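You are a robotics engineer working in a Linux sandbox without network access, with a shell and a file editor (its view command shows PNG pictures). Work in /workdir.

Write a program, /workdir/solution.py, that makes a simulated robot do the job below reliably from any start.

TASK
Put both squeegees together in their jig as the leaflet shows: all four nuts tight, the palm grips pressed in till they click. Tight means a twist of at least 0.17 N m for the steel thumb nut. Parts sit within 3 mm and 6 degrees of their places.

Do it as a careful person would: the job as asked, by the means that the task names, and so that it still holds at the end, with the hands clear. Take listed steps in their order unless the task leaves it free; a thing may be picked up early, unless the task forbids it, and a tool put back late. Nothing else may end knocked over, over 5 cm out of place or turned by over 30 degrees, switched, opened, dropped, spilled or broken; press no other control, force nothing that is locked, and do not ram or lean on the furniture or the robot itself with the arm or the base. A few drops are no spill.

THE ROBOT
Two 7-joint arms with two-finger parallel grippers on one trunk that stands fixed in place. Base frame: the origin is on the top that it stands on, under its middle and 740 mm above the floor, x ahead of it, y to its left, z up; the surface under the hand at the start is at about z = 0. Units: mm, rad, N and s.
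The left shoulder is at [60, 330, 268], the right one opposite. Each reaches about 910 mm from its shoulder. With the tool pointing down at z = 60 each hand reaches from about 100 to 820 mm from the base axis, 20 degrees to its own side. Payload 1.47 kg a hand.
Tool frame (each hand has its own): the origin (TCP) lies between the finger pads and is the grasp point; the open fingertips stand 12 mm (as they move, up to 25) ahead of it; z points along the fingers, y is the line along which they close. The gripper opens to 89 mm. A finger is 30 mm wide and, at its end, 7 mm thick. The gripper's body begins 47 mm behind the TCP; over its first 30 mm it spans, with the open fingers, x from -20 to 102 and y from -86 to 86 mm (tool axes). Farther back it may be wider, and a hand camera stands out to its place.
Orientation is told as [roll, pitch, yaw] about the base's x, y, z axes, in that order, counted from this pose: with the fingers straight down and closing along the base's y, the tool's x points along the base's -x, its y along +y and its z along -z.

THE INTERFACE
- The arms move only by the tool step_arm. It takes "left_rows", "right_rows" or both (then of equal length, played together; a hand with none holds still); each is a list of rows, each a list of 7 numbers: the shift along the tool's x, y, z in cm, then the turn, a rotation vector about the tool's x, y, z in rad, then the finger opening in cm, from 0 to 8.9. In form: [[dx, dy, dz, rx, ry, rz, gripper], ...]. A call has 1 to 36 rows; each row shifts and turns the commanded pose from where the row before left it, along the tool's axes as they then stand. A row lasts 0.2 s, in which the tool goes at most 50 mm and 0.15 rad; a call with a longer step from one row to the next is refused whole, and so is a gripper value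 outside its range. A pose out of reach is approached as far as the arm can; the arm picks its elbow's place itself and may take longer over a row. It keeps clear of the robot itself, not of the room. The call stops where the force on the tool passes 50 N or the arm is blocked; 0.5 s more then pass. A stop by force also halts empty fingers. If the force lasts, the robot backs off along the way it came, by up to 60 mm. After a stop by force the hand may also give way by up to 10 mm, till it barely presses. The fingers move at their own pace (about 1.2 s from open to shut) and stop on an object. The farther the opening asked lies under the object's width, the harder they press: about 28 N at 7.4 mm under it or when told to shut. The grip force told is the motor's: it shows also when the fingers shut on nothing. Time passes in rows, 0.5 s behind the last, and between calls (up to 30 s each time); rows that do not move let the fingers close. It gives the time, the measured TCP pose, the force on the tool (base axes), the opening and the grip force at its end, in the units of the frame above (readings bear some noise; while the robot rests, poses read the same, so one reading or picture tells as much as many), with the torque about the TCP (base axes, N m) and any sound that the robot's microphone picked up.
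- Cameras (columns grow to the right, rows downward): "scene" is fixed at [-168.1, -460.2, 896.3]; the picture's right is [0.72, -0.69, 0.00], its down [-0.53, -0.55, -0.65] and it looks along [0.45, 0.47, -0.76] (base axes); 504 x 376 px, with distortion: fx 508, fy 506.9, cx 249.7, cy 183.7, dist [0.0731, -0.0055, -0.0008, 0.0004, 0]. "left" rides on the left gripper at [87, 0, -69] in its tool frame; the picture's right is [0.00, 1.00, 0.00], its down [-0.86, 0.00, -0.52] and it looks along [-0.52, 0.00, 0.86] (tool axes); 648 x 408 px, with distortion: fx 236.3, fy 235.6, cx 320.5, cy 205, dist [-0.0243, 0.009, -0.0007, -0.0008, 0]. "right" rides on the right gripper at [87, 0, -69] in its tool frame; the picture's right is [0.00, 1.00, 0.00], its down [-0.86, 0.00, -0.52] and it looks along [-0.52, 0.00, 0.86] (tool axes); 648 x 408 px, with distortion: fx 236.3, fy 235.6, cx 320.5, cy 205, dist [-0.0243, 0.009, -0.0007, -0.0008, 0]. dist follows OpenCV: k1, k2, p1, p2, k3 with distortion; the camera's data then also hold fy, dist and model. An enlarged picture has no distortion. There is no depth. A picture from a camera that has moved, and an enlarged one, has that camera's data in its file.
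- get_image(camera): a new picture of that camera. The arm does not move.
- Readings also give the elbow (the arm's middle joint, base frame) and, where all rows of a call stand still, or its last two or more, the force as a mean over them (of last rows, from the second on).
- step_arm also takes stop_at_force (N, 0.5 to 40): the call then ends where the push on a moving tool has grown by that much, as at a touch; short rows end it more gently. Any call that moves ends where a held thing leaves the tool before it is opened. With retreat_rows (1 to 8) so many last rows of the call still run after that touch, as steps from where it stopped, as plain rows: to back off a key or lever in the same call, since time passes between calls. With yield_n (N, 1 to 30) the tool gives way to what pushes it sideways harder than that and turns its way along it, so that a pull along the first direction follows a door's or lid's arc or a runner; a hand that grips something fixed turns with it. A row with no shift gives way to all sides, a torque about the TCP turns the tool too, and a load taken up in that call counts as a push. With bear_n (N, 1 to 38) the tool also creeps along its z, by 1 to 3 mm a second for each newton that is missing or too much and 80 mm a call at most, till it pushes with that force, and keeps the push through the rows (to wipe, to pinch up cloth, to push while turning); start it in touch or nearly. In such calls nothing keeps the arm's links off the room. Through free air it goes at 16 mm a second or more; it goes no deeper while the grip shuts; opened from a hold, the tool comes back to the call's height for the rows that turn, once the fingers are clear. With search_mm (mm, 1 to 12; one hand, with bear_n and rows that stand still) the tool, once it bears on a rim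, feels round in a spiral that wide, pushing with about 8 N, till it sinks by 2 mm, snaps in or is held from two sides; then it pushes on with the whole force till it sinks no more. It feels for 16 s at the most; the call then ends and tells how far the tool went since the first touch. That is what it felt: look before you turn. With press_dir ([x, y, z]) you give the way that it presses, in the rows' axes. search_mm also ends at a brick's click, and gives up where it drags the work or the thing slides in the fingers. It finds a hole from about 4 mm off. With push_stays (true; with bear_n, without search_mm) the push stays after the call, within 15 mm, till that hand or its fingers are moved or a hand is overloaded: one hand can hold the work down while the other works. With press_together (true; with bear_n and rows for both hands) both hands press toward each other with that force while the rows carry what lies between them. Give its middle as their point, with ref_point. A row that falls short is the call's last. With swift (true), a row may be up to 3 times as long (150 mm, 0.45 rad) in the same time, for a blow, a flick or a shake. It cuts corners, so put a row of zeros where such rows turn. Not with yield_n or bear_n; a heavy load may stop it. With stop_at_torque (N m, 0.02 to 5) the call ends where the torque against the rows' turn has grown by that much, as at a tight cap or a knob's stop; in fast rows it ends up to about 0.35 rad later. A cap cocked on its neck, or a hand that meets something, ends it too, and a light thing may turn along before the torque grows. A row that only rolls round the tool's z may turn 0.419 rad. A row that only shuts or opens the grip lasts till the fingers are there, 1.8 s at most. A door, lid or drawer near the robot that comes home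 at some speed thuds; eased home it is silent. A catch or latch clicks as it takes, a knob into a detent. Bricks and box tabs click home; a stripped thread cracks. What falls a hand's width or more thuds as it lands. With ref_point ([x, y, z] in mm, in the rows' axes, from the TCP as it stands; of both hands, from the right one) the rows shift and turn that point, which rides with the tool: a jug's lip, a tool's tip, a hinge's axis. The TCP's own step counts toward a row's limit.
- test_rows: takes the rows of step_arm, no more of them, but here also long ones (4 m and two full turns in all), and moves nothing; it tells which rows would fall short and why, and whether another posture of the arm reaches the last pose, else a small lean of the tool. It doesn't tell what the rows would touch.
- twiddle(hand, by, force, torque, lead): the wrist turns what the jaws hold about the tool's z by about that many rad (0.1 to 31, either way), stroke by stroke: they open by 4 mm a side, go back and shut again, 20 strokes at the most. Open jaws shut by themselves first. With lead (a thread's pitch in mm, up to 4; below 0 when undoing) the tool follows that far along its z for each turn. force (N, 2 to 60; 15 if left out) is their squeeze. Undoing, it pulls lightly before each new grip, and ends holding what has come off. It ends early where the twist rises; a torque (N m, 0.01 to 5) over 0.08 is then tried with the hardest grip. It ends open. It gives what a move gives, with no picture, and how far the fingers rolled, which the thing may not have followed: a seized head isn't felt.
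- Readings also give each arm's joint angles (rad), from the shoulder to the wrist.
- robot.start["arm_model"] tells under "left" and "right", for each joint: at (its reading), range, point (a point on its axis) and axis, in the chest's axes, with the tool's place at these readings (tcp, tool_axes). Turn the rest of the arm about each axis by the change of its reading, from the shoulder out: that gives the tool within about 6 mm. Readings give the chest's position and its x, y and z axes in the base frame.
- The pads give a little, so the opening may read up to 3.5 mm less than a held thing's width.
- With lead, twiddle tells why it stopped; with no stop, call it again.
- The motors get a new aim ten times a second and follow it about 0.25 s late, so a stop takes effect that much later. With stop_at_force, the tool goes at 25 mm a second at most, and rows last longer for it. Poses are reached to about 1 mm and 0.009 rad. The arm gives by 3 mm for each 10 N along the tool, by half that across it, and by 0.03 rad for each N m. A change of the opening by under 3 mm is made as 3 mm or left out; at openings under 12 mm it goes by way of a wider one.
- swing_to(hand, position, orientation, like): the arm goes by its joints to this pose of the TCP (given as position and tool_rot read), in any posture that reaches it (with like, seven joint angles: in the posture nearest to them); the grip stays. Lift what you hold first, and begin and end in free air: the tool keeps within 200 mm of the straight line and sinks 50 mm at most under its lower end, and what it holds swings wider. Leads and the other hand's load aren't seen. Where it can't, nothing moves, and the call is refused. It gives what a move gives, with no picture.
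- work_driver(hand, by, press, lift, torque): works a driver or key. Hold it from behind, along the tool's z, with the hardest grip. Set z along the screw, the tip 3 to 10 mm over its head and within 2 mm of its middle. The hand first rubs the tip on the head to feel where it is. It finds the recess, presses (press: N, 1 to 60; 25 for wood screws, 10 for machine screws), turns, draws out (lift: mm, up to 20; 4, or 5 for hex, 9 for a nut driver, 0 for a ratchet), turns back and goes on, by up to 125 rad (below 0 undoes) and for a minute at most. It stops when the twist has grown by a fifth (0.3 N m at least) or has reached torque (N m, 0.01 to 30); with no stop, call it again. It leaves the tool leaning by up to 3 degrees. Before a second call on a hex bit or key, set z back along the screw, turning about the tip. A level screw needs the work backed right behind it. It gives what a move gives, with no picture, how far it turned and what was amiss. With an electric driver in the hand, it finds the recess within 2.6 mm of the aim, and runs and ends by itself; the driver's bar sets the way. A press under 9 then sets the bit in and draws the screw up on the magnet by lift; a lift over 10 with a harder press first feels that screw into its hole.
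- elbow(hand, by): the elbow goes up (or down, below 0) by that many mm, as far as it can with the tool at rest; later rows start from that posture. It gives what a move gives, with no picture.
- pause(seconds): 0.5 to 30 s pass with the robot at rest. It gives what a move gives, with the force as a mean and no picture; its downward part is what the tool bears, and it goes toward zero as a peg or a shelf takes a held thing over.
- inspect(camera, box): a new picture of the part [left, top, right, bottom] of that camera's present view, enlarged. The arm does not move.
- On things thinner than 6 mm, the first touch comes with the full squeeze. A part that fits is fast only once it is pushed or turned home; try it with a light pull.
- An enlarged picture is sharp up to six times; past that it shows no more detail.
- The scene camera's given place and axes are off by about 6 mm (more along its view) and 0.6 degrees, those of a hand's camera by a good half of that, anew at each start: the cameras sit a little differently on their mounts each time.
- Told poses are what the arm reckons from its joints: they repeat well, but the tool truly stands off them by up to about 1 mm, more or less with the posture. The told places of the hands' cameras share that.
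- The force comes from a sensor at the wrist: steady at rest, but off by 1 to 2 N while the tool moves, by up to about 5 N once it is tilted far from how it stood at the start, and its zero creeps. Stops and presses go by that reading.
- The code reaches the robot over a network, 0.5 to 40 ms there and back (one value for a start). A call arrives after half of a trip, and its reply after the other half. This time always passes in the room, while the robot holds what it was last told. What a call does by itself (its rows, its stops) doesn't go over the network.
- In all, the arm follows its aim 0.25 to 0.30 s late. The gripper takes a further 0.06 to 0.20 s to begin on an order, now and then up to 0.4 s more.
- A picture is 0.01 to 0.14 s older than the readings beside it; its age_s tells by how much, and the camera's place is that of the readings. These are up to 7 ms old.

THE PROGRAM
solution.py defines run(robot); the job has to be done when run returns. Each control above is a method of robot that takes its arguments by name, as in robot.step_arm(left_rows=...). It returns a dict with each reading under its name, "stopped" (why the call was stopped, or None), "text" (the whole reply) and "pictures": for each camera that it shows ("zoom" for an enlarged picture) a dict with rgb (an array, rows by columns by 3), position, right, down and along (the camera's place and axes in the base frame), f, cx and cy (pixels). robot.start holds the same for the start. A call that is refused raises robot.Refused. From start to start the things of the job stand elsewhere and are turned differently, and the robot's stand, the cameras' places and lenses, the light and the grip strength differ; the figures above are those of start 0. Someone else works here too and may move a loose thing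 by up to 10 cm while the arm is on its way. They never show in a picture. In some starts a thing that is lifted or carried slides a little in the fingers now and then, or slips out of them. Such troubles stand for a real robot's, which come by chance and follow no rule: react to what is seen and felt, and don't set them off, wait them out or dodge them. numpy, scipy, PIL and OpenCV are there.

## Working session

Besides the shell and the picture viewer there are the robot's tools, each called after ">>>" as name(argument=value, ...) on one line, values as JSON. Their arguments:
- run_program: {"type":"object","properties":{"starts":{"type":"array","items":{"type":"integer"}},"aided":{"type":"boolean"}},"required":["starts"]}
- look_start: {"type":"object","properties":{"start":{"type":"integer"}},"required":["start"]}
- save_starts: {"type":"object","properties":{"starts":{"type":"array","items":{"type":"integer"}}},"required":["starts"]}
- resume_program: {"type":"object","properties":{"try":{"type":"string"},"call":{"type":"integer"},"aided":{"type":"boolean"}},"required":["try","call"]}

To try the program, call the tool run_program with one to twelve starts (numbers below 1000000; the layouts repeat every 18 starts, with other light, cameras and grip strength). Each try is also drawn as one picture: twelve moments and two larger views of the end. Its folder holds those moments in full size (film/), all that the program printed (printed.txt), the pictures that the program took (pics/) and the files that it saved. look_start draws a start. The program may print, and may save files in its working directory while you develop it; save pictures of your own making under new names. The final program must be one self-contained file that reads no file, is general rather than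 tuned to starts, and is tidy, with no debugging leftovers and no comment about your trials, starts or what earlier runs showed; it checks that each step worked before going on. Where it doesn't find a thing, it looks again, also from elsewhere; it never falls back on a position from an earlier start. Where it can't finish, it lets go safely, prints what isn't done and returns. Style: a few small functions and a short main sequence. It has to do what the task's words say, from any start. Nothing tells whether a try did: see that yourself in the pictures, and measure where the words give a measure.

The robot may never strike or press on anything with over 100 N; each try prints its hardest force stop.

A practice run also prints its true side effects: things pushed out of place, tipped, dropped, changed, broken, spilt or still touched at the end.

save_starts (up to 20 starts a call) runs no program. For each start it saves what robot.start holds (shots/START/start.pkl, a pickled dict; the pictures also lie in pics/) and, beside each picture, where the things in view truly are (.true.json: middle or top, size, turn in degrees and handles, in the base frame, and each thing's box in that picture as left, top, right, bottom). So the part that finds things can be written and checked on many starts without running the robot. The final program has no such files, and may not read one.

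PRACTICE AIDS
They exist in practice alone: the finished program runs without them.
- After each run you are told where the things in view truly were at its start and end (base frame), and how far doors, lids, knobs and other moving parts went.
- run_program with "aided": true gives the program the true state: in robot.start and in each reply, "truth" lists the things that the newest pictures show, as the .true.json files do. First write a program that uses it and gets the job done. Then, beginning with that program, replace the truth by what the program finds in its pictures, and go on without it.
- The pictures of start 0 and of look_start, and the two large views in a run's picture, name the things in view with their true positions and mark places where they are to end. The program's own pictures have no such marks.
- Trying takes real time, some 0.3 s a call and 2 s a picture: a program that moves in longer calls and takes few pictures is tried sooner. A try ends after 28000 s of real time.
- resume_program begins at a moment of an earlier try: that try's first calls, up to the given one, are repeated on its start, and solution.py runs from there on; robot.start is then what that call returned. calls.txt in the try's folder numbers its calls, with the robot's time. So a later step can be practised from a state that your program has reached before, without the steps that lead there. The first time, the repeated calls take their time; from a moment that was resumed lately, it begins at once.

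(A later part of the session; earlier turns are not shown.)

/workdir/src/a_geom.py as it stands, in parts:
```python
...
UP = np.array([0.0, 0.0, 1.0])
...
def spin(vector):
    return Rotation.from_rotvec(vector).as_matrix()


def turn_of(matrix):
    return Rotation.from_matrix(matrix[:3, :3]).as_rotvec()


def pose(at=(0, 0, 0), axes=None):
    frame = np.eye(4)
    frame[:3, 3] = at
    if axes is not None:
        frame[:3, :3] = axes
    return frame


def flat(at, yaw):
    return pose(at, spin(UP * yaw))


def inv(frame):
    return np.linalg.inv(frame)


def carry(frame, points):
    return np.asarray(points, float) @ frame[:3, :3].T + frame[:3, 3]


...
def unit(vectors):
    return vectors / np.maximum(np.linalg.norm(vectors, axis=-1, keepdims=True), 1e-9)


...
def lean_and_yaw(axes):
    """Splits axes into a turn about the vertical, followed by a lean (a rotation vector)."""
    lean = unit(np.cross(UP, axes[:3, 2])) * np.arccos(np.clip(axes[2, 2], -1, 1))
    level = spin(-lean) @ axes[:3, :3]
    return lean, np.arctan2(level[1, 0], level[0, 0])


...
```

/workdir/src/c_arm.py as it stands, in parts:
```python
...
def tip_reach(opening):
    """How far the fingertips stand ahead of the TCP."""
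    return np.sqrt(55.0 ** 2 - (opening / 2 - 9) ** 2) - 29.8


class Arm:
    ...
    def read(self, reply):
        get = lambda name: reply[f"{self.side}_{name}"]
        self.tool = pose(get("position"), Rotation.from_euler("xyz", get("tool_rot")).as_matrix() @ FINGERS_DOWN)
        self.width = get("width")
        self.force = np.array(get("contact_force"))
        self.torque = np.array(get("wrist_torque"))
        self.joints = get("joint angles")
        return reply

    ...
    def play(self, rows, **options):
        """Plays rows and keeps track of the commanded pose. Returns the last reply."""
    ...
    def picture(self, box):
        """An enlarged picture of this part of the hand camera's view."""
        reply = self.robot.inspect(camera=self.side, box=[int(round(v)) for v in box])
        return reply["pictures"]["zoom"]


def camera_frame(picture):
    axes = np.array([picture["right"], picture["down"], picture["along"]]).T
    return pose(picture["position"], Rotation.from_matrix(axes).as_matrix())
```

View /workdir/v/m1.png

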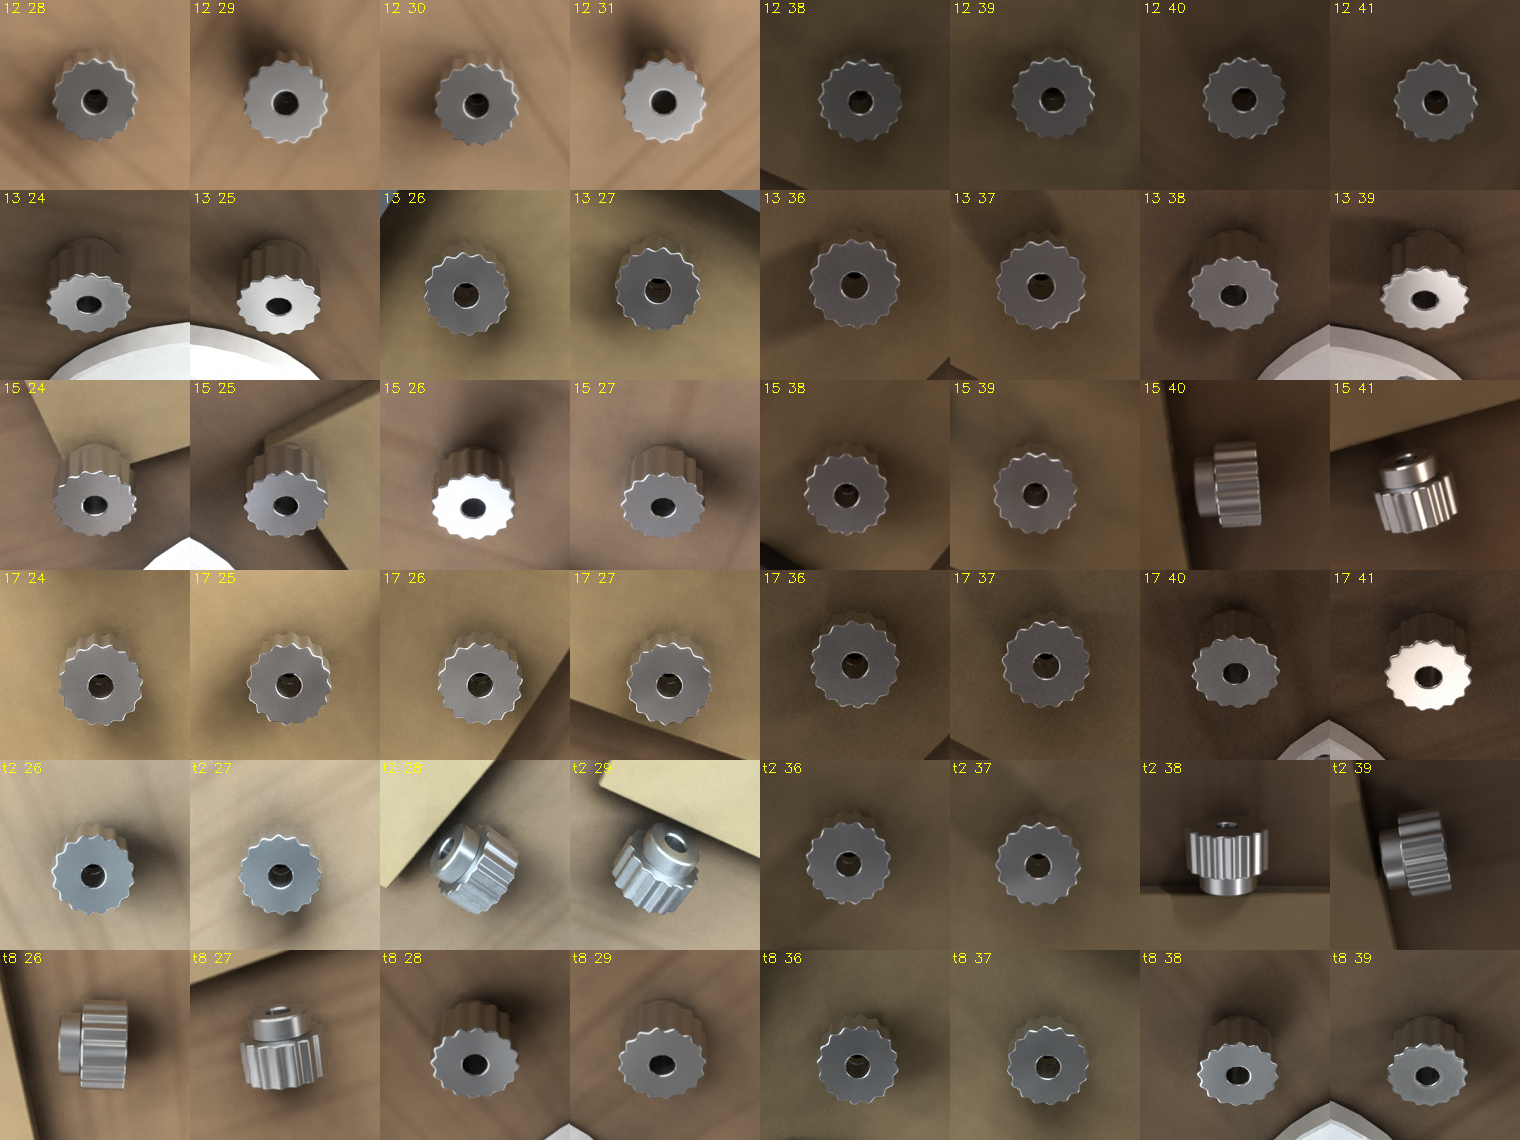

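```bash
cd /workdir; ls -ld --time-style=full-iso runs/006* runs/007* | awk '{print $7,$9}'
cat > src/b_vision.py <<'E'


# ---------------------------------------------------------------- shapes

class Shape:
    """Points along the edges of a thing, made up of boxes and upright cylinders."""

    def __init__(self):
        self.edges = np.zeros((0, 14))    # point, tangent, the two faces' normals, rounding, weight
        self.boxes = np.zeros((0, 2, 3))
        self.drums = []

    def add(self, points, tangent, face_a, face_b, rounding=0.0, weight=1.0):
        columns = [np.broadcast_to(v, points.shape) for v in (points, tangent, face_a, face_b)]
        extra = np.broadcast_to([rounding, weight], (len(points), 2))
        self.edges = np.vstack([self.edges, np.hstack(columns + [extra])])
        return self

    def line(self, start, end, face_a, face_b, rounding=0.0, weight=1.0, pitch=3.0):
        start, end = np.array(start, float), np.array(end, float)
        length = np.linalg.norm(end - start)
        count = max(1, int(length / pitch))
        shares = (np.arange(count)[:, None] + 0.5) / count
        return self.add(start + shares * (end - start), (end - start) / length, face_a, face_b, rounding, weight)

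    def box(self, low, high, rounding=0.0, weight=1.0, pitch=3.0, foot=0.5):
        self.boxes = np.vstack([self.boxes, [[low, high]]])
        core = np.array([np.add(low, rounding), np.subtract(high, rounding)])
        for along, i, j in itertools.product(range(3), (0, 1), (0, 1)):
            a, b = [k for k in range(3) if k != along]
            ends = core.copy()
            ends[:, a], ends[:, b] = core[i, a], core[j, b]
            faces = np.eye(3)[a] * (2 * i - 1), np.eye(3)[b] * (2 * j - 1)
            self.line(*ends, *faces, rounding, weight * (foot if faces[1][2] < 0 else 1), pitch)
        return self

    def ring(self, x, y, z, radius, facing=1, hollow=False, weight=1.0, count=16):
        angle = np.arange(count) * 2 * np.pi / count
        out = np.stack([np.cos(angle), np.sin(angle), 0 * angle], 1)
        side = UP * facing if hollow else out
        return self.add([x, y, z] + radius * out, np.cross(UP, out), UP * facing, side, 0, weight)

    def drum(self, x, y, low, high, radius, weight=1.0):
        self.drums.append((x, y, low, high, radius, weight))
        return self

    def seen_from(self, eye):
        """Points, tangents and weights of the edges that show from eye."""
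        point, tangent, face_a, face_b = (self.edges[:, k:k + 3] for k in (0, 3, 6, 9))
        rounding, weight = self.edges[:, 12], self.edges[:, 13]
        ray = unit(eye - point)
        front_a, front_b = (ray * face_a).sum(1) > 0, (ray * face_b).sum(1) > 0
        shown = np.where(rounding > 0, front_a != front_b, front_a | front_b) & (weight > 0)
        out = unit(np.cross(tangent, ray))
        out *= np.sign((out * (face_a + face_b)).sum(1))[:, None]
        found = [np.hstack([point + out * rounding[:, None], tangent, weight[:, None]])[shown]]
        for x, y, low, high, radius, weight in self.drums:
            side = unit(np.cross(UP, eye - [x, y, 0])) * radius
            found += [[[*([x, y, z] + sign * side), *UP, weight]]
                      for z in np.arange(low + 0.75, high, 1.5) for sign in (-1, 1)]
        found = np.vstack(found)
        found = found[~self.hides(found[:, :3], eye, -0.3)]
        return found[:, :3], found[:, 3:6], found[:, 6]

    def hides(self, points, eye, margin):
        """Which of the points lie behind or within this shape, grown by margin."""
        ray = eye - points
        ray = np.where(np.abs(ray) < 1e-9, 1e-9, ray)
        ends = (self.boxes[None] + [[-margin], [margin]] - points[:, None, None]) / ray[:, None, None]
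        enter, leave = ends.min(2).max(2), ends.max(2).min(2)
        hidden = ((leave > np.maximum(enter, 0)) & (enter < 1)).any(1)
        for x, y, low, high, radius, _ in self.drums:
            ends = (np.array([low - margin, high + margin]) - points[:, 2:]) / ray[:, 2:]
            enter, leave = np.maximum(ends.min(1), 0), ends.max(1)
            off = points[:, :2] - [x, y]
            nearest = np.clip(-(off * ray[:, :2]).sum(1) / (ray[:, :2] ** 2).sum(1), enter, leave)
            gap = np.linalg.norm(off + nearest[:, None] * ray[:, :2], axis=1)
            hidden |= (leave > enter) & (gap < radius + margin)
        return hidden


def finger_shape(opening):
    shape, tip = Shape(), tip_reach(opening)
    for sign in (-1, 1):
        for depth, start, end in ((7.5, tip, -50), (17, tip - 18, -50), (34, tip - 42, -70)):
            near, far = sorted((sign * opening / 2, sign * (opening / 2 + depth)))
            shape.box((-15, near, end), (15, far, start), weight=0, pitch=99)
    return shape.box((-20, -86, -120), (36, 86, -44), weight=0, pitch=99)


# ---------------------------------------------------------------- fitting shapes to pictures

def camera_frame(picture):
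    axes = np.array([picture["right"], picture["down"], picture["along"]]).T
    return pose(picture["position"], Rotation.from_matrix(axes).as_matrix())


class View:
    """A picture, the place of its camera, and the things (shape, pose) that block the sight."""

    def __init__(self, picture, mount_error, tool, screens):
        self.rgb = picture["rgb"]
        self.f, self.middle = picture["f"], np.array([picture["cx"], picture["cy"]])
        self.told = camera_frame(picture)
        self.camera = self.told @ mount_error
        self.tool, self.screens = tool, screens
        self.tones = cv2.GaussianBlur(np.log(self.rgb.astype(np.float32) + 20), (0, 0), 1.0)

    def project(self, points):
        local = carry(inv(self.camera), points)
        return local[..., :2] / np.maximum(local[..., 2:], 1) * self.f + self.middle

    def shows(self, points, others=()):
        pixel = self.project(points)
        shown = ((pixel > 3) & (pixel < np.array(self.rgb.shape[1::-1]) - 4)).all(1)
        for shape, frame in [*self.screens, *others]:
            shown &= ~shape.hides(carry(inv(frame), points), carry(inv(frame), self.camera[:3, 3]), 1.0)
        return shown

    def sample(self, image, pixels):
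        return cv2.remap(image, pixels.astype(np.float32), None, cv2.INTER_LINEAR, borderMode=cv2.BORDER_REPLICATE)


STEPS = 20


def edge_profiles(shape, frame, view, span, others):
    """For each shown edge point: its place, the direction across it, and how edge-like the
    picture is at offsets from -span to span (mm) in that direction."""
    eye = view.camera[:3, 3]
    points, tangents, weights = shape.seen_from(carry(inv(frame), eye))
    points, tangents = carry(frame, points), tangents @ frame[:3, :3].T
    across = np.cross(tangents, unit(points - eye))
    keep = view.shows(points, others) & (np.linalg.norm(across, axis=1) > 0.3)
    points, tangents, weights, across = points[keep], tangents[keep], weights[keep], unit(across[keep])
    if len(points) == 0:
        return points, across, weights, np.zeros((0, 2 * STEPS + 1))
    pixel = view.project(points)
    along, normal = view.project(points + tangents) - pixel, view.project(points + across) - pixel
    scale = np.linalg.norm(normal, axis=1)[:, None, None]
    centres = pixel[:, None] + np.linspace(-span, span, 2 * STEPS + 1)[:, None] * normal[:, None]
    half = normal[:, None] / scale * np.maximum(1.0, scale * span / STEPS * 0.7)
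    change = sum(view.sample(view.tones, centres + k * along[:, None] + half)
                 - view.sample(view.tones, centres + k * along[:, None] - half) for k in (-0.6, -0.2, 0.2, 0.6)) / 4
    grey = change.mean(2)
    strength = np.sqrt(grey ** 2 + 4 * ((change - grey[..., None]) ** 2).mean(2))
    return points, across, weights, strength


def gather(shape, frame, views, span, others):
    """Edge profiles of all views, with how each point moves across its edge as the pose changes."""
    found = [edge_profiles(shape, frame, view, span, others) for view in views]
    points, across, weights, strength = (np.concatenate(column) for column in zip(*found))
    slopes = np.hstack([across, np.cross(points - frame[:3, 3], across)])
    owner = np.concatenate([np.full(len(item[0]), k) for k, item in enumerate(found)])
    return points, slopes, weights, strength, owner


def nudged(frame, step):
    return pose(frame[:3, 3] + step[:3], spin(step[3:]) @ frame[:3, :3])


def crests(strength, span, width):
    """The offset of the edge that each point is drawn to, and how clear that edge is (0 to 1)."""
    offsets = np.linspace(-span, span, 2 * STEPS + 1)
    before, here, after = strength[:, :-2], strength[:, 1:-1], strength[:, 2:]
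    clear = clearness(strength)[:, 1:-1] * (here >= before) * (here > after)
    best = (clear * np.sqrt(here) / (1 + (offsets[1:-1] / width) ** 2)).argmax(1)
    before, here, after, clear = (v[np.arange(len(best)), best] for v in (before, here, after, clear))
    fine = 0.5 * (before - after) / np.minimum(before - 2 * here + after, -1e-9)
    return offsets[best + 1] + np.clip(fine, -1, 1) * span / STEPS, clear


def clearness(strength):
    floor = 0.012 + 2 * np.percentile(strength, 25)
    return strength ** 2 / (strength ** 2 + floor ** 2)


def slide(shape, frame, views, reach, others):
    """The best of a grid of level shifts and turns, each up to reach (mm)."""
    points, slopes, weights, strength, _ = gather(shape, frame, views, 2 * reach, others)
    if len(points) < 8:
        return frame
    arm = max(np.abs(slopes[:, 5]).max(), 30)
    ticks = np.linspace(-reach, reach, 15)
    grid = np.array(list(itertools.product(ticks, ticks, ticks[::2].tolist() + [0] if arm > 30 else [0]))) / [1, 1, arm]
    index = np.clip(np.rint(slopes[:, [0, 1, 5]] @ grid.T / (2 * reach) * STEPS) + STEPS, 0, 2 * STEPS).astype(int)
    merit = clearness(strength) + np.sqrt(strength / np.maximum(strength.max(1, keepdims=True), 0.05))
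    x, y, yaw = grid[(weights @ np.take_along_axis(merit, index, 1)).argmax()]
    return nudged(frame, np.array([x, y, 0, 0, 0, yaw]))


def fit(shape, frame, views, reach=4.0, play=(0.01, 0.0001), others=()):
    """Fits a shape to the edges in the views, from a pose that is within reach (mm) of the true one.
    play is the doubt about its height (mm) and its tilt (rad). Returns the pose and the share of
    its edges that were found."""
    prior = frame
    while reach > 1.5:
        frame = slide(shape, frame, views, reach, others)
        reach /= 2.5
    stiffness = np.diag(np.array([30, 30, play[0], play[1], play[1], 1.0]) ** -2)
    pixel = np.mean([np.linalg.norm(frame[:3, 3] - view.camera[:3, 3]) / view.f for view in views])
    score = 0.0
    for width in (2.0, 1.5, 1.0, 0.7, 0.5, 0.4, 0.3, 0.3):
        width = max(width, 0.8 * pixel)
        points, slopes, weights, strength, _ = gather(shape, frame, views, 2 * width + 1, others)
        if len(points) < 8:
            return frame, 0.0
        offset, clear = crests(strength, 2 * width + 1, width)
        trust = weights * clear / (1 + (offset / width) ** 2) ** 2 / (4 * width) ** 2
        strayed = np.r_[frame[:3, 3] - prior[:3, 3], turn_of(frame @ inv(prior))]
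        step = np.linalg.solve((slopes.T * trust) @ slopes + stiffness, slopes.T @ (trust * offset) - stiffness @ strayed)
        frame = nudged(frame, step)
        score = np.average(clear / (1 + (offset / (2 * width)) ** 4), weights=weights)
    return frame, score
E
cat > src/b_models.py <<'E'


# ---------------------------------------------------------------- the things of the job
# Each thing's frame lies in the middle of its underside, x along it, y towards its back.

def stud_x(length):
    return 0.3 * length


def holder_shape(length):
    half = length / 2
    shape = Shape().box((-half, -7.5, 0), (half, 37.5, 22), rounding=G['br'])
    shape.box((-half, -37.5, 0), (half, -5, 6), rounding=G['lr'])
    shape.box((-G['rx'], G['ry']-G['rw'], 22), (G['rx'], G['ry']+G['rw'], G['rz']), weight=0.7, foot=0.7)
    for x in (-stud_x(length), stud_x(length)):
        shape.drum(x, G['sy'], 8, 32, G['sr'], weight=0.7).ring(x, G['sy'], G['sz'], G['st'], hollow=True, weight=0.7, count=10)
    return shape


def plate_shape(length, width, height, hole_y):
    shape = Shape().box((-length / 2, -width / 2, 0), (length / 2, width / 2, height), rounding=0)
    for x in (-stud_x(length), stud_x(length)):
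        shape.ring(x, hole_y, height, G['hr'], hollow=True, weight=2)
    return shape


def jig_shape():
    shape = Shape().box((-115, -125, 0), (115, 125, G['jt']), pitch=6, foot=0.2)
    for length, y in ((140,G['ny']),(200,G['fy'])):
        x, depth = length / 2 + G['jw'], 37.5 + G['jw']
        shape.box((-x, y - depth, G['jt']), (x, y + depth, G['jz']), pitch=4, foot=1)
    return shape


def nut_shape():
    shape = Shape().drum(0, 0, G['nc'], 18, 11.5).drum(0, 0, 0, G['nc'], G['nr'])
    shape.ring(0, 0, 18, G['no'], count=48).ring(0, 0, 18, G['nb'], hollow=True, count=24, weight=2)
    shape.ring(0, 0, G['nc'], G['no'], facing=-1, count=48).ring(0, 0, 0, G['nr'], facing=-1, count=32)
    return shape.ring(0, 0, 0, G['nb'], facing=-1, hollow=True, count=24)

def grip_shape():
    return Shape().box((-40, -13, 0), (40, 13, G['gh']), rounding=G['gr'], pitch=2)

G=dict(br=2.0,lr=0.8,rx=43.4,ry=16.5,rw=16.4,rz=27,sy=-22.5,sr=3,sz=34,st=2.3,hr=3.5,jt=18,ny=-53.5,fy=69,jw=6,jz=23,nc=6,nr=8,no=11.5,nb=3.5,gh=15,gr=1.0,hy=9)
E
python3 - <<'E'
s=open('src/c_arm.py').read()
s=s[:s.index("\n\ndef camera_frame")]
open('src/c_arm.py','w').write(s)
E
cat > dev.py <<'E'
import pickle,glob
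for f in ('a_geom','b_vision','b_models','c_arm'): exec(open(f'/workdir/src/{f}.py').read())
np.set_printoptions(precision=2,suppress=True,linewidth=170)
def mkview(e,err=np.eye(4)):
    tool=camera_frame(e['pic'])@inv(e['mount'])
    return View(e['pic'],err,tool,[(finger_shape(e['width']),tool)])
def overlay(view,items,scale=1):
    im=cv2.resize(view.rgb[:,:,::-1].copy(),None,fx=scale,fy=scale,interpolation=cv2.INTER_CUBIC)
    for shape,frame in items:
        p,t,w=shape.seen_from(carry(inv(frame),view.camera[:3,3])); p=carry(frame,p); ok=view.shows(p)
        for u,v in (view.project(p[ok])+0.5)*scale-0.5: cv2.circle(im,(int(u*16),int(v*16)),12,(0,0,255),-1,cv2.LINE_AA,4)
    return im
def montage(ims,cols,name='v/m1.png'):
    H=max(i.shape[0] for i in ims); W=max(i.shape[1] for i in ims); M=np.zeros(((len(ims)+cols-1)//cols*H,cols*W,3),np.uint8)
    for k,i in enumerate(ims): M[k//cols*H:k//cols*H+i.shape[0],k%cols*W:k%cols*W+i.shape[1]]=i
    cv2.imwrite(name,M)
def true_frame(t):
    return flat([*t['centre'][:2],t['foot_top_z'][0]],np.radians(t['yaw']))
def show(T):
    l,y=lean_and_yaw(T[:3,:3]); return f"{T[:3,3]} yaw {np.degrees(y):.2f} lean {np.degrees(l[:2])}"
def calibrate_dev(shape,frame,views,verbose=False):
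    err=np.eye(4)
    own=[fit(shape,frame,[v],reach=12,play=(6,0.01))[0] for v in views]
    from scipy.optimize import least_squares
    corners=np.array(list(itertools.product(*shape.boxes[0].T)))
    def res(x):
        E=pose(x[:3],spin(x[3:6])); T=nudged(frame,np.r_[x[6:8],0,0,0,x[8]])
        return np.r_[np.concatenate([(carry(v.told@E@inv(v.camera)@o,corners)-carry(T,corners)).ravel() for v,o in zip(views,own)]),x[3:6]*200]
    x=least_squares(res,np.zeros(9),loss='soft_l1',x_scale=[1,1,1,.01,.01,.01,1,1,.01]).x
    err=pose(x[:3],spin(x[3:6])); frame=nudged(frame,np.r_[x[6:8],0,0,0,x[8]])
    if verbose: print('  coarse',x[:3],np.degrees(x[3:6]))
    for width in (2,1.5,1,0.7,0.5,0.4,0.3,0.3):
        for v in views: v.camera=v.told@err
        points,slopes,weights,strength,owner=gather(shape,frame,views,2*width+1,())
        offset,clear=crests(strength,2*width+1,width)
        cams=np.array([v.camera for v in views])[owner]; across=slopes[:,:3]
        Jc=-np.hstack([np.einsum('ni,nij->nj',a,cams[:,:3,:3]) for a in(across,np.cross(points-cams[:,:3,3],across))])
        J=np.hstack([Jc,slopes]); trust=weights*clear/(1+(offset/width)**2)**2
        K=np.diag(np.array([10,10,10,.02,.02,.02,30,30,0.03,.0002,.0002,1])**-2.)
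        step=np.linalg.solve((J.T*trust)@J+K,J.T@(trust*offset))
        err=err@pose(step[:3],spin(step[3:6])); frame=nudged(frame,step[6:])
    for v in views: v.camera=v.told@err
    return err,frame
def load(s,run='007'): return pickle.load(open(f'runs/{run}_start{s}/data.pkl','rb'))
def calibs(D,verbose=False):
    out={}
    for side in('left','right'):
        es=[e for e in D['data'] if e['side']==side and e['tag'].startswith('calib')]
        t=[t for t in D['truth'] if t['name']==es[0]['tag'][6:]][0]
        shape=plate_shape(t['size'][0],48,9,G['hy']); views=[mkview(e) for e in es]
        err,frame=calibrate_dev(shape,true_frame(t),views,verbose); out[side]=err
        if verbose:
            print(side,err[:3,3],np.degrees(turn_of(err)),'part',show(frame),t['centre'])
            for v in views:
                T,sc=fit(shape,frame,[v],reach=1,play=(3,0.02)); d=inv(frame)@T; print('     ',d[:3,3],np.degrees(turn_of(d)),round(sc,2))
    return out
E
python3 -c "
from dev import *
import time
for s in (2,8,12):
    t=time.time(); D=load(s); print(s); calibs(D,True); print(time.time()-t)
"
```

```text
10:04:06.373220289 runs/006_start0
10:04:10.585220467 runs/006_start2
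10:08:01.497230206 runs/007_start12
10:07:46.045229555 runs/007_start13
10:07:59.665230129 runs/007_start15
10:07:59.049230103 runs/007_start17
10:07:55.417229950 runs/007_start2
10:07:48.489229658 runs/007_start8
2
  coarse [ 1.73 -2.08 -6.14] [-0.06 -0.11  0.02]
left [ 2.25 -1.97 -6.5 ] [-0.07 -0.57  1.07] part [388.45 175.08  15.  ] yaw -91.14 lean [-0.  0.] [389.0, 175.0, 20.0]
      [ 0.12  0.09 -0.14] [0.04 0.05 0.03] 0.68
      [-0.05 -0.08 -0.  ] [-0.06  0.14  0.04] 0.85
      [0.02 0.15 0.32] [-0.17 -0.06  0.03] 0.75
      [-0.09 -0.02 -0.06] [-0.12 -0.1  -0.04] 0.76
      [-0.04  0.19  0.21] [-0.15  0.03 -0.09] 0.75
      [ 0.04 -0.03  0.17] [ 0.01 -0.09 -0.  ] 0.85
  coarse [ 2.46  0.33 -1.22] [-0.1  -0.05 -0.  ]
right [ 2.4   0.17 -1.14] [-0.16 -0.52  1.55] part [ 388.17 -414.72   15.  ] yaw -91.67 lean [-0.01  0.  ] [389.0, -415.0, 20.0]
      [-0.32  0.15 -0.38] [ 0.16 -0.12  0.05] 0.66
      [-0.09 -0.05 -0.19] [-0.03 -0.26  0.07] 0.77
      [-0.12 -0.02 -0.27] [-0.09 -0.1   0.02] 0.62
      [-0.25 -0.03 -0.23] [-0.04 -0.38  0.03] 0.79
      [-0.11  0.07  0.51] [-0.15  0.13 -0.07] 0.69
      [ 0.15 -0.03  0.42] [0.05 0.19 0.02] 0.79
1.3157107830047607
8
  coarse [ 2.57 -0.23  7.58] [-0.09 -0.11  0.01]
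left [ 2.12 -0.75  8.05] [-0.18 -0.03  0.04] part [339.94 225.7   15.  ] yaw -89.84 lean [0. 0.] [339.0, 225.0, 20.0]
      [-0.05  0.    0.21] [0.13 0.01 0.02] 0.71
      [ 0.09  0.01 -0.18] [-0.05 -0.    0.03] 0.82
      [0.08 0.19 0.38] [-0.18 -0.06  0.03] 0.76
      [-0.02 -0.03  0.08] [-0.14  0.03 -0.04] 0.83
      [-0.01  0.08  0.24] [-0.15  0.11 -0.07] 0.75
      [-0.02  0.03 -0.14] [ 0.01  0.13 -0.03] 0.78
  coarse [-0.12 -1.   -6.75] [-0.2   0.16 -0.06]
right [ 0.57 -1.58 -7.88] [-0.36 -0.11  0.45] part [ 339.65 -364.39   15.  ] yaw -90.44 lean [-0.  0.] [339.0, -365.0, 20.0]
      [ 0.08 -0.12  0.03] [ 0.25 -0.13 -0.03] 0.72
      [0.36 0.09 0.22] [ 0.03 -0.07  0.01] 0.82
      [-0.23 -0.09  0.04] [-0.09 -0.08  0.06] 0.67
      [ 0.15 -0.12 -0.29] [ 0.01 -0.1   0.05] 0.74
      [-0.16  0.02  0.21] [-0.03  0.03 -0.02] 0.74
      [-0.24 -0.02  0.33] [0.02 0.11 0.02] 0.83
1.1578288078308105
12
  coarse [-0.35  2.68 -0.78] [-0.1  -0.08  0.05]
left [ 0.01  2.51 -1.01] [-0.16 -0.29  0.35] part [339.83  34.34  15.  ] yaw -90.10 lean [-0.01  0.  ] [339.0, 35.0, 20.0]
      [ 0.06  0.35 -0.21] [ 0.11 -0.01  0.09] 0.58
      [-0.02 -0.06  0.11] [ 0.03 -0.25 -0.  ] 0.76
      [-0.07  0.09  0.18] [-0.08 -0.15  0.06] 0.67
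      [-0.23 -0.06 -0.16] [-0.31 -0.08 -0.05] 0.8
      [0.09 0.11 0.03] [-0.02  0.01 -0.04] 0.59
      [-0.26  0.    0.61] [-0.06  0.15 -0.03] 0.76
  coarse [-1.22  3.17 -2.99] [ 0.01 -0.34  0.22]
right [ 0.03  3.76 -4.1 ] [ 0.1  -0.08 -1.72] part [339.35  34.87  15.  ] yaw -88.13 lean [-0.  0.] [339.0, 35.0, 20.0]
      [ 1.01 -0.02 -0.62] [-0.04 -0.15 -0.02] 0.67
      [ 0.57 -0.21 -0.84] [-0.13  0.15 -0.01] 0.73
      [ 0.41 -0.18 -0.45] [-0.01  0.09 -0.01] 0.56
      [-0.22 -0.03 -0.01] [-0.11  0.19 -0.09] 0.79
      [-0.11  0.04  0.22] [ 0.14 -0.02  0.04] 0.65
      [-0.31  0.25 -0.02] [ 0.2  -0.3   0.09] 0.71
1.2069408893585205
```

```bash
cd /workdir; python3 - <<'E'
s=open('src/b_vision.py').read()
s=s.replace("cv2.GaussianBlur(np.log(self.rgb.astype(np.float32) + 20), (0, 0), 1.0)","cv2.GaussianBlur(self.rgb.astype(np.float32) + 20, (0, 0), 1.0)")
s=s.replace("    grey = change.mean(2)\n","    change /= view.sample(view.tones, centres).mean(1, keepdims=True)\n    grey = change.mean(2)\n")
open('src/b_vision.py','w').write(s)
s=open('dev.py').read()
s=s.replace("""K=np.diag(np.array([10,10,10,.02,.02,.02,30,30,0.03,.0002,.0002,1])**-2.)
        step=np.linalg.solve((J.T*trust)@J+K,J.T@(trust*offset))""","""K=np.diag(np.array([4,4,4,.005,.005,.005,30,30,0.003,.00002,.00002,1])**-2.)*4
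        step=np.linalg.solve((J.T*trust)@J+K,J.T@(trust*offset)-K@np.r_[err[:3,3],turn_of(err),np.zeros(6)])""")
s+='''
def shape_for(name):
    if 'holder' in name: return holder_shape(200 if 'long' in name else 140)
    if 'strip' in name: return plate_shape(200 if 'long' in name else 140,26,8,0)
    if 'rubber' in name: return plate_shape(200 if 'green' in name else 140,48,9,G['hy'])
    return {'squeegee jig':jig_shape,'steel thumb nut':nut_shape,'palm grip':grip_shape}[name]()
'''
open('dev.py','w').write(s)
E
cat > geo2.py <<'E'
from dev import *
import sys
items=[]
for s in (2,8,12,13,15,17):
    D=load(s); E=calibs(D)
    print(s,[(E[k][:3,3],np.degrees(turn_of(E[k]))) for k in E])
    groups={}
    for e in D['data']:
        if 'thing' in e: groups.setdefault((e['thing']['name'],tuple(e['thing']['centre'])),[]).append(e)
    for (name,c),es in groups.items():
        t=es[0]['thing']
        if t['tilt']: continue
        items.append([name,true_frame(t),[mkview(e,E[e['side']]) for e in es],s,t])
    for side in E:
        es=[e for e in D['data'] if e['side']==side and e['tag'].startswith('calib')]
        t=[t for t in D['truth'] if t['name']==es[0]['tag'][6:]][0]
        items.append([t['name'],true_frame(t),[mkview(e,E[side]) for e in es],s,t])
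P={'holder':'br lr rx ry rw rz sy sr sz st','jig':'jt ny fy jw jz','nut':'no nb','grip':'gh gr','rubber':'hy hr'}
for it in range(3):
    for I in items: I[1],sc=fit(shape_for(I[0]),I[1],I[2],reach=3 if it==0 else 1,play=(0.001,0.00001))
    for key,ps in P.items():
        sel=[I for I in items if key in I[0]][::2 if key=='nut' else 1]
        for p in ps.split():
            v0=G[p]; xs=np.arange(-6,7)*(0.3 if it==0 else 0.12); ys=[]
            for d in xs:
                G[p]=max(v0+d,0.05); tot=0; shapes={n:shape_for(n) for n in {I[0] for I in sel}}
                for I in sel:
                    pts,sl,w,st,_=gather(shapes[I[0]],I[1],I[2],1.5,())
                    tot+=np.average(np.sqrt(st[:,STEPS]),weights=w)
                ys.append(tot)
            G[p]=round(max(v0+xs[int(np.argmax(ys))],0.05),2)
    print(G,flush=True)
for key in P:
    d=[(inv(true_frame(I[4]))@I[1]) for I in items if key in I[0]]
    print(key,'offset to truth',np.mean([x[:3,3] for x in d],0),np.std([x[:3,3] for x in d],0))
pick=lambda key,k:[I for I in items if key in I[0]][k]
montage([overlay(I[2][0],[(shape_for(I[0]),I[1])],1.4) for I in (pick('holder',0),pick('holder',3),pick('jig',1),pick('grip',2))],2)
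E
time python3 geo2.py
```

```text
2 [(array([ 1.83, -1.9 , -6.42]), array([-0.03, -0.12, -0.03])), (array([ 2.18,  0.41, -1.31]), array([-0.09,  0.02,  0.01]))]
8 [(array([ 2.04, -0.47,  7.83]), array([-0.12,  0.01,  0.  ])), (array([ 0.43, -0.91, -7.47]), array([-0.18,  0.05,  0.02]))]
12 [(array([-0.24,  2.65, -1.06]), array([-0.12, -0.09, -0.03])), (array([-1.29,  3.36, -4.07]), array([ 0.  , -0.26, -0.09]))]
13 [(array([1.79, 0.9 , 0.21]), array([-0.01,  0.05,  0.01])), (array([ 1.2 ,  0.71, 10.12]), array([ 0.08, -0.01,  0.  ]))]
15 [(array([-0.94, -1.9 , -2.31]), array([0.02, 0.18, 0.06])), (array([ 2.81, -0.94, -2.13]), array([ 0.03, -0.1 , -0.03]))]
17 [(array([-1.3 , -1.37, -0.19]), array([-0.05,  0.04,  0.02])), (array([0.56, 2.09, 6.61]), array([ 0.04, -0.03,  0.01]))]
{'br': np.float64(1.7), 'lr': 0.05, 'rx': np.float64(43.4), 'ry': np.float64(18.3), 'rw': np.float64(16.4), 'rz': np.float64(26.4), 'sy': 0.05, 'sr': np.float64(4.2), 'sz': np.float64(35.8), 'st': np.float64(2.6), 'hr': np.float64(3.2), 'jt': np.float64(17.4), 'ny': 0.05, 'fy': np.float64(68.7), 'jw': np.float64(6.0), 'jz': np.float64(22.7), 'nc': 6, 'nr': 8, 'no': np.float64(10.9), 'nb': np.float64(3.2), 'gh': np.float64(15.6), 'gr': np.float64(1.0), 'hy': np.float64(9.0)}
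{'br': np.float64(1.7), 'lr': 0.05, 'rx': np.float64(43.4), 'ry': np.float64(18.42), 'rw': np.float64(16.64), 'rz': np.float64(25.68), 'sy': 0.05, 'sr': np.float64(4.92), 'sz': np.float64(35.92), 'st': np.float64(2.6), 'hr': np.float64(3.32), 'jt': np.float64(17.4), 'ny': np.float64(0.77), 'fy': np.float64(68.7), 'jw': np.float64(6.0), 'jz': np.float64(22.94), 'nc': 6, 'nr': 8, 'no': np.float64(11.02), 'nb': np.float64(3.32), 'gh': np.float64(15.72), 'gr': np.float64(1.0), 'hy': np.float64(9.0)}
{'br': np.float64(1.7), 'lr': 0.05, 'rx': np.float64(43.4), 'ry': np.float64(18.42), 'rw': np.float64(16.76), 'rz': np.float64(24.96), 'sy': 0.05, 'sr': np.float64(5.52), 'sz': np.float64(36.04), 'st': np.float64(2.6), 'hr': np.float64(3.32), 'jt': np.float64(17.4), 'ny': np.float64(1.01), 'fy': np.float64(68.82), 'jw': np.float64(5.88), 'jz': np.float64(23.18), 'nc': 6, 'nr': 8, 'no': np.float64(11.02), 'nb': np.float64(3.32), 'gh': np.float64(15.84), 'gr': np.float64(1.12), 'hy': np.float64(9.0)}
holder offset to truth [0.09 0.39 0.  ] [0.58 0.7  0.  ]
jig offset to truth [ 0.76  0.22 -0.  ] [0.56 0.68 0.  ]
nut offset to truth [ 0.12 -0.51  0.  ] [0.71 0.72 0.  ]
grip offset to truth [-0.02 -0.22  0.  ] [0.69 0.73 0.  ]
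rubber offset to truth [ 0.09  0.23 -0.  ] [0.53 0.7  0.  ]
real	1m29.332s
user	1m36.545s
sys	0m1.203s
```

View /workdir/v/m1.png

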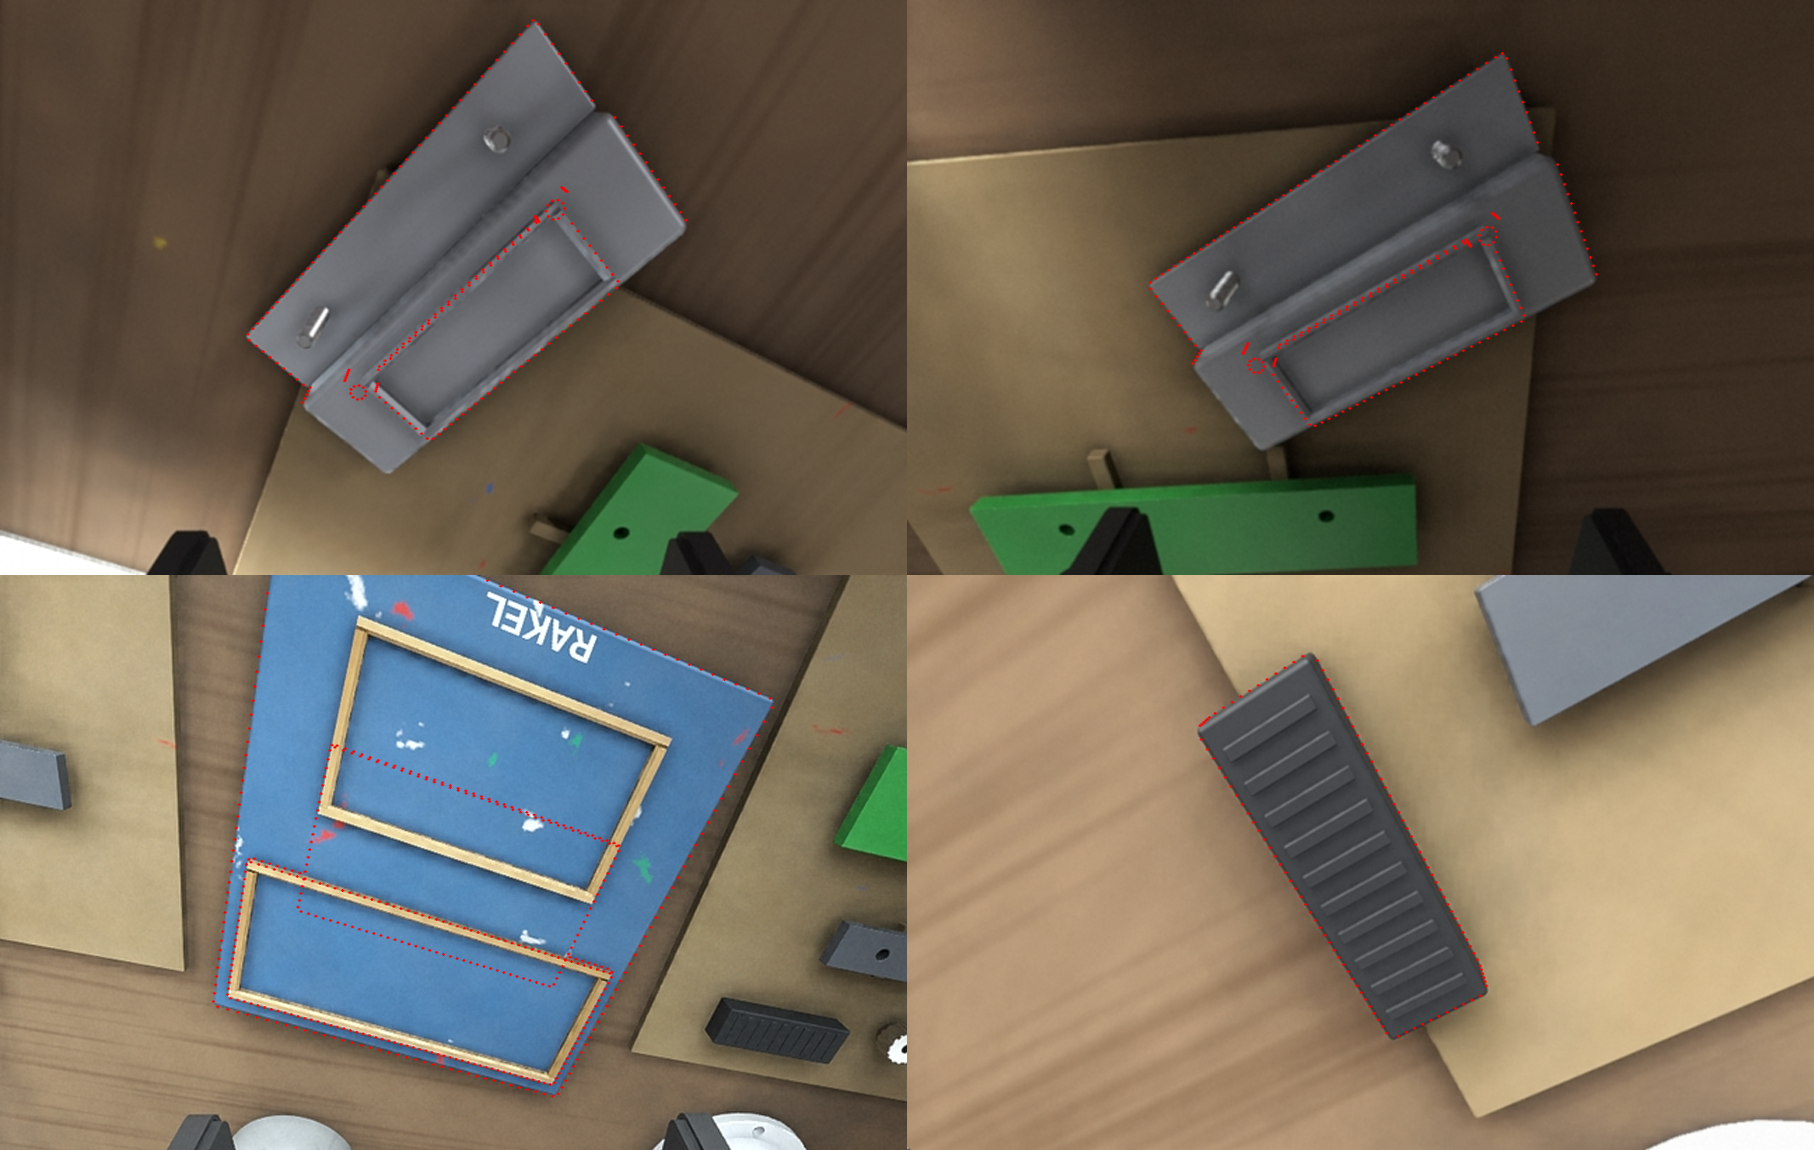

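```bash
cd /workdir; python3 - <<'E'
s=open('src/b_vision.py').read()
s=s.replace("self.boxes = np.vstack([self.boxes, [[low, high]]])","self.boxes = np.vstack([self.boxes, [[np.add(low, 0.3 * rounding), np.subtract(high, 0.3 * rounding)]]])")
open('src/b_vision.py','w').write(s)
s=open('geo2.py').read()
s=s.replace("G[p]=max(v0+d,0.05)","G[p]=v0+d if v0<0 else max(v0+d,0.05)").replace("G[p]=round(max(v0+xs[int(np.argmax(ys))],0.05),2)","b=v0+xs[int(np.argmax(ys))]; G[p]=float(round(b if v0<0 else max(b,0.05),2))")
s=s.replace("    print(s,[(E[k]","    0 and print(s,[(E[k]").replace("P={'holder':'br lr rx ry rw rz sy sr sz st'","G.update(ry=18,lr=0.5,nb=3.3,hr=3.3,no=11,gh=15.7)\nP={'holder':'br lr bh by rx ry rw rz sy sr sz st'")
s=s.replace("(pick('holder',0),pick('holder',3),pick('jig',1),pick('grip',2))","(pick('holder',0),pick('holder',3),pick('jig',1),pick('holder',2))")
open('geo2.py','w').write(s)
s=open('src/b_models.py').read()
s=s.replace("(-half, -7.5, 0), (half, 37.5, 22)","(-half, G['by'], 0), (half, 37.5, G['bh'])").replace("G['ry']-G['rw'], 22)","G['ry']-G['rw'], G['bh'])").replace("G=dict(","G=dict(bh=22,by=-7.5,")
open('src/b_models.py','w').write(s)
E
time python3 geo2.py
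```

```text
{'bh': 22.0, 'by': -7.2, 'br': 2.3, 'lr': 0.05, 'rx': 43.4, 'ry': 18.6, 'rw': 16.4, 'rz': 26.4, 'sy': -23.4, 'sr': 2.7, 'sz': 34.6, 'st': 2.0, 'hr': 3.3, 'jt': 17.4, 'ny': -53.2, 'fy': 68.7, 'jw': 6.0, 'jz': 23.0, 'nc': 6, 'nr': 8, 'no': 11.0, 'nb': 3.3, 'gh': 15.7, 'gr': 1.0, 'hy': 9.0}
{'bh': 22.0, 'by': -7.08, 'br': 2.3, 'lr': 0.05, 'rx': 43.4, 'ry': 18.6, 'rw': 16.4, 'rz': 25.92, 'sy': -23.52, 'sr': 2.7, 'sz': 34.48, 'st': 1.88, 'hr': 3.3, 'jt': 17.64, 'ny': -53.2, 'fy': 68.82, 'jw': 6.0, 'jz': 22.88, 'nc': 6, 'nr': 8, 'no': 11.12, 'nb': 3.3, 'gh': 15.82, 'gr': 1.12, 'hy': 9.0}
{'bh': 22.0, 'by': -7.08, 'br': 2.3, 'lr': 0.05, 'rx': 43.4, 'ry': 18.6, 'rw': 16.4, 'rz': 25.92, 'sy': -23.52, 'sr': 2.82, 'sz': 34.24, 'st': 1.88, 'hr': 3.3, 'jt': 17.52, 'ny': -53.2, 'fy': 68.82, 'jw': 6.0, 'jz': 22.88, 'nc': 6, 'nr': 8, 'no': 11.12, 'nb': 3.3, 'gh': 15.94, 'gr': 1.24, 'hy': 9.0}
holder offset to truth [ 0.11  0.28 -0.  ] [0.6  0.69 0.  ]
jig offset to truth [ 0.71  0.24 -0.  ] [0.53 0.64 0.  ]
nut offset to truth [ 0.12 -0.51  0.  ] [0.71 0.73 0.  ]
grip offset to truth [-0.02 -0.21  0.  ] [0.69 0.73 0.  ]
rubber offset to truth [ 0.09  0.23 -0.  ] [0.52 0.7  0.  ]
real	1m46.257s
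user	1m53.742s
sys	0m1.013s
```

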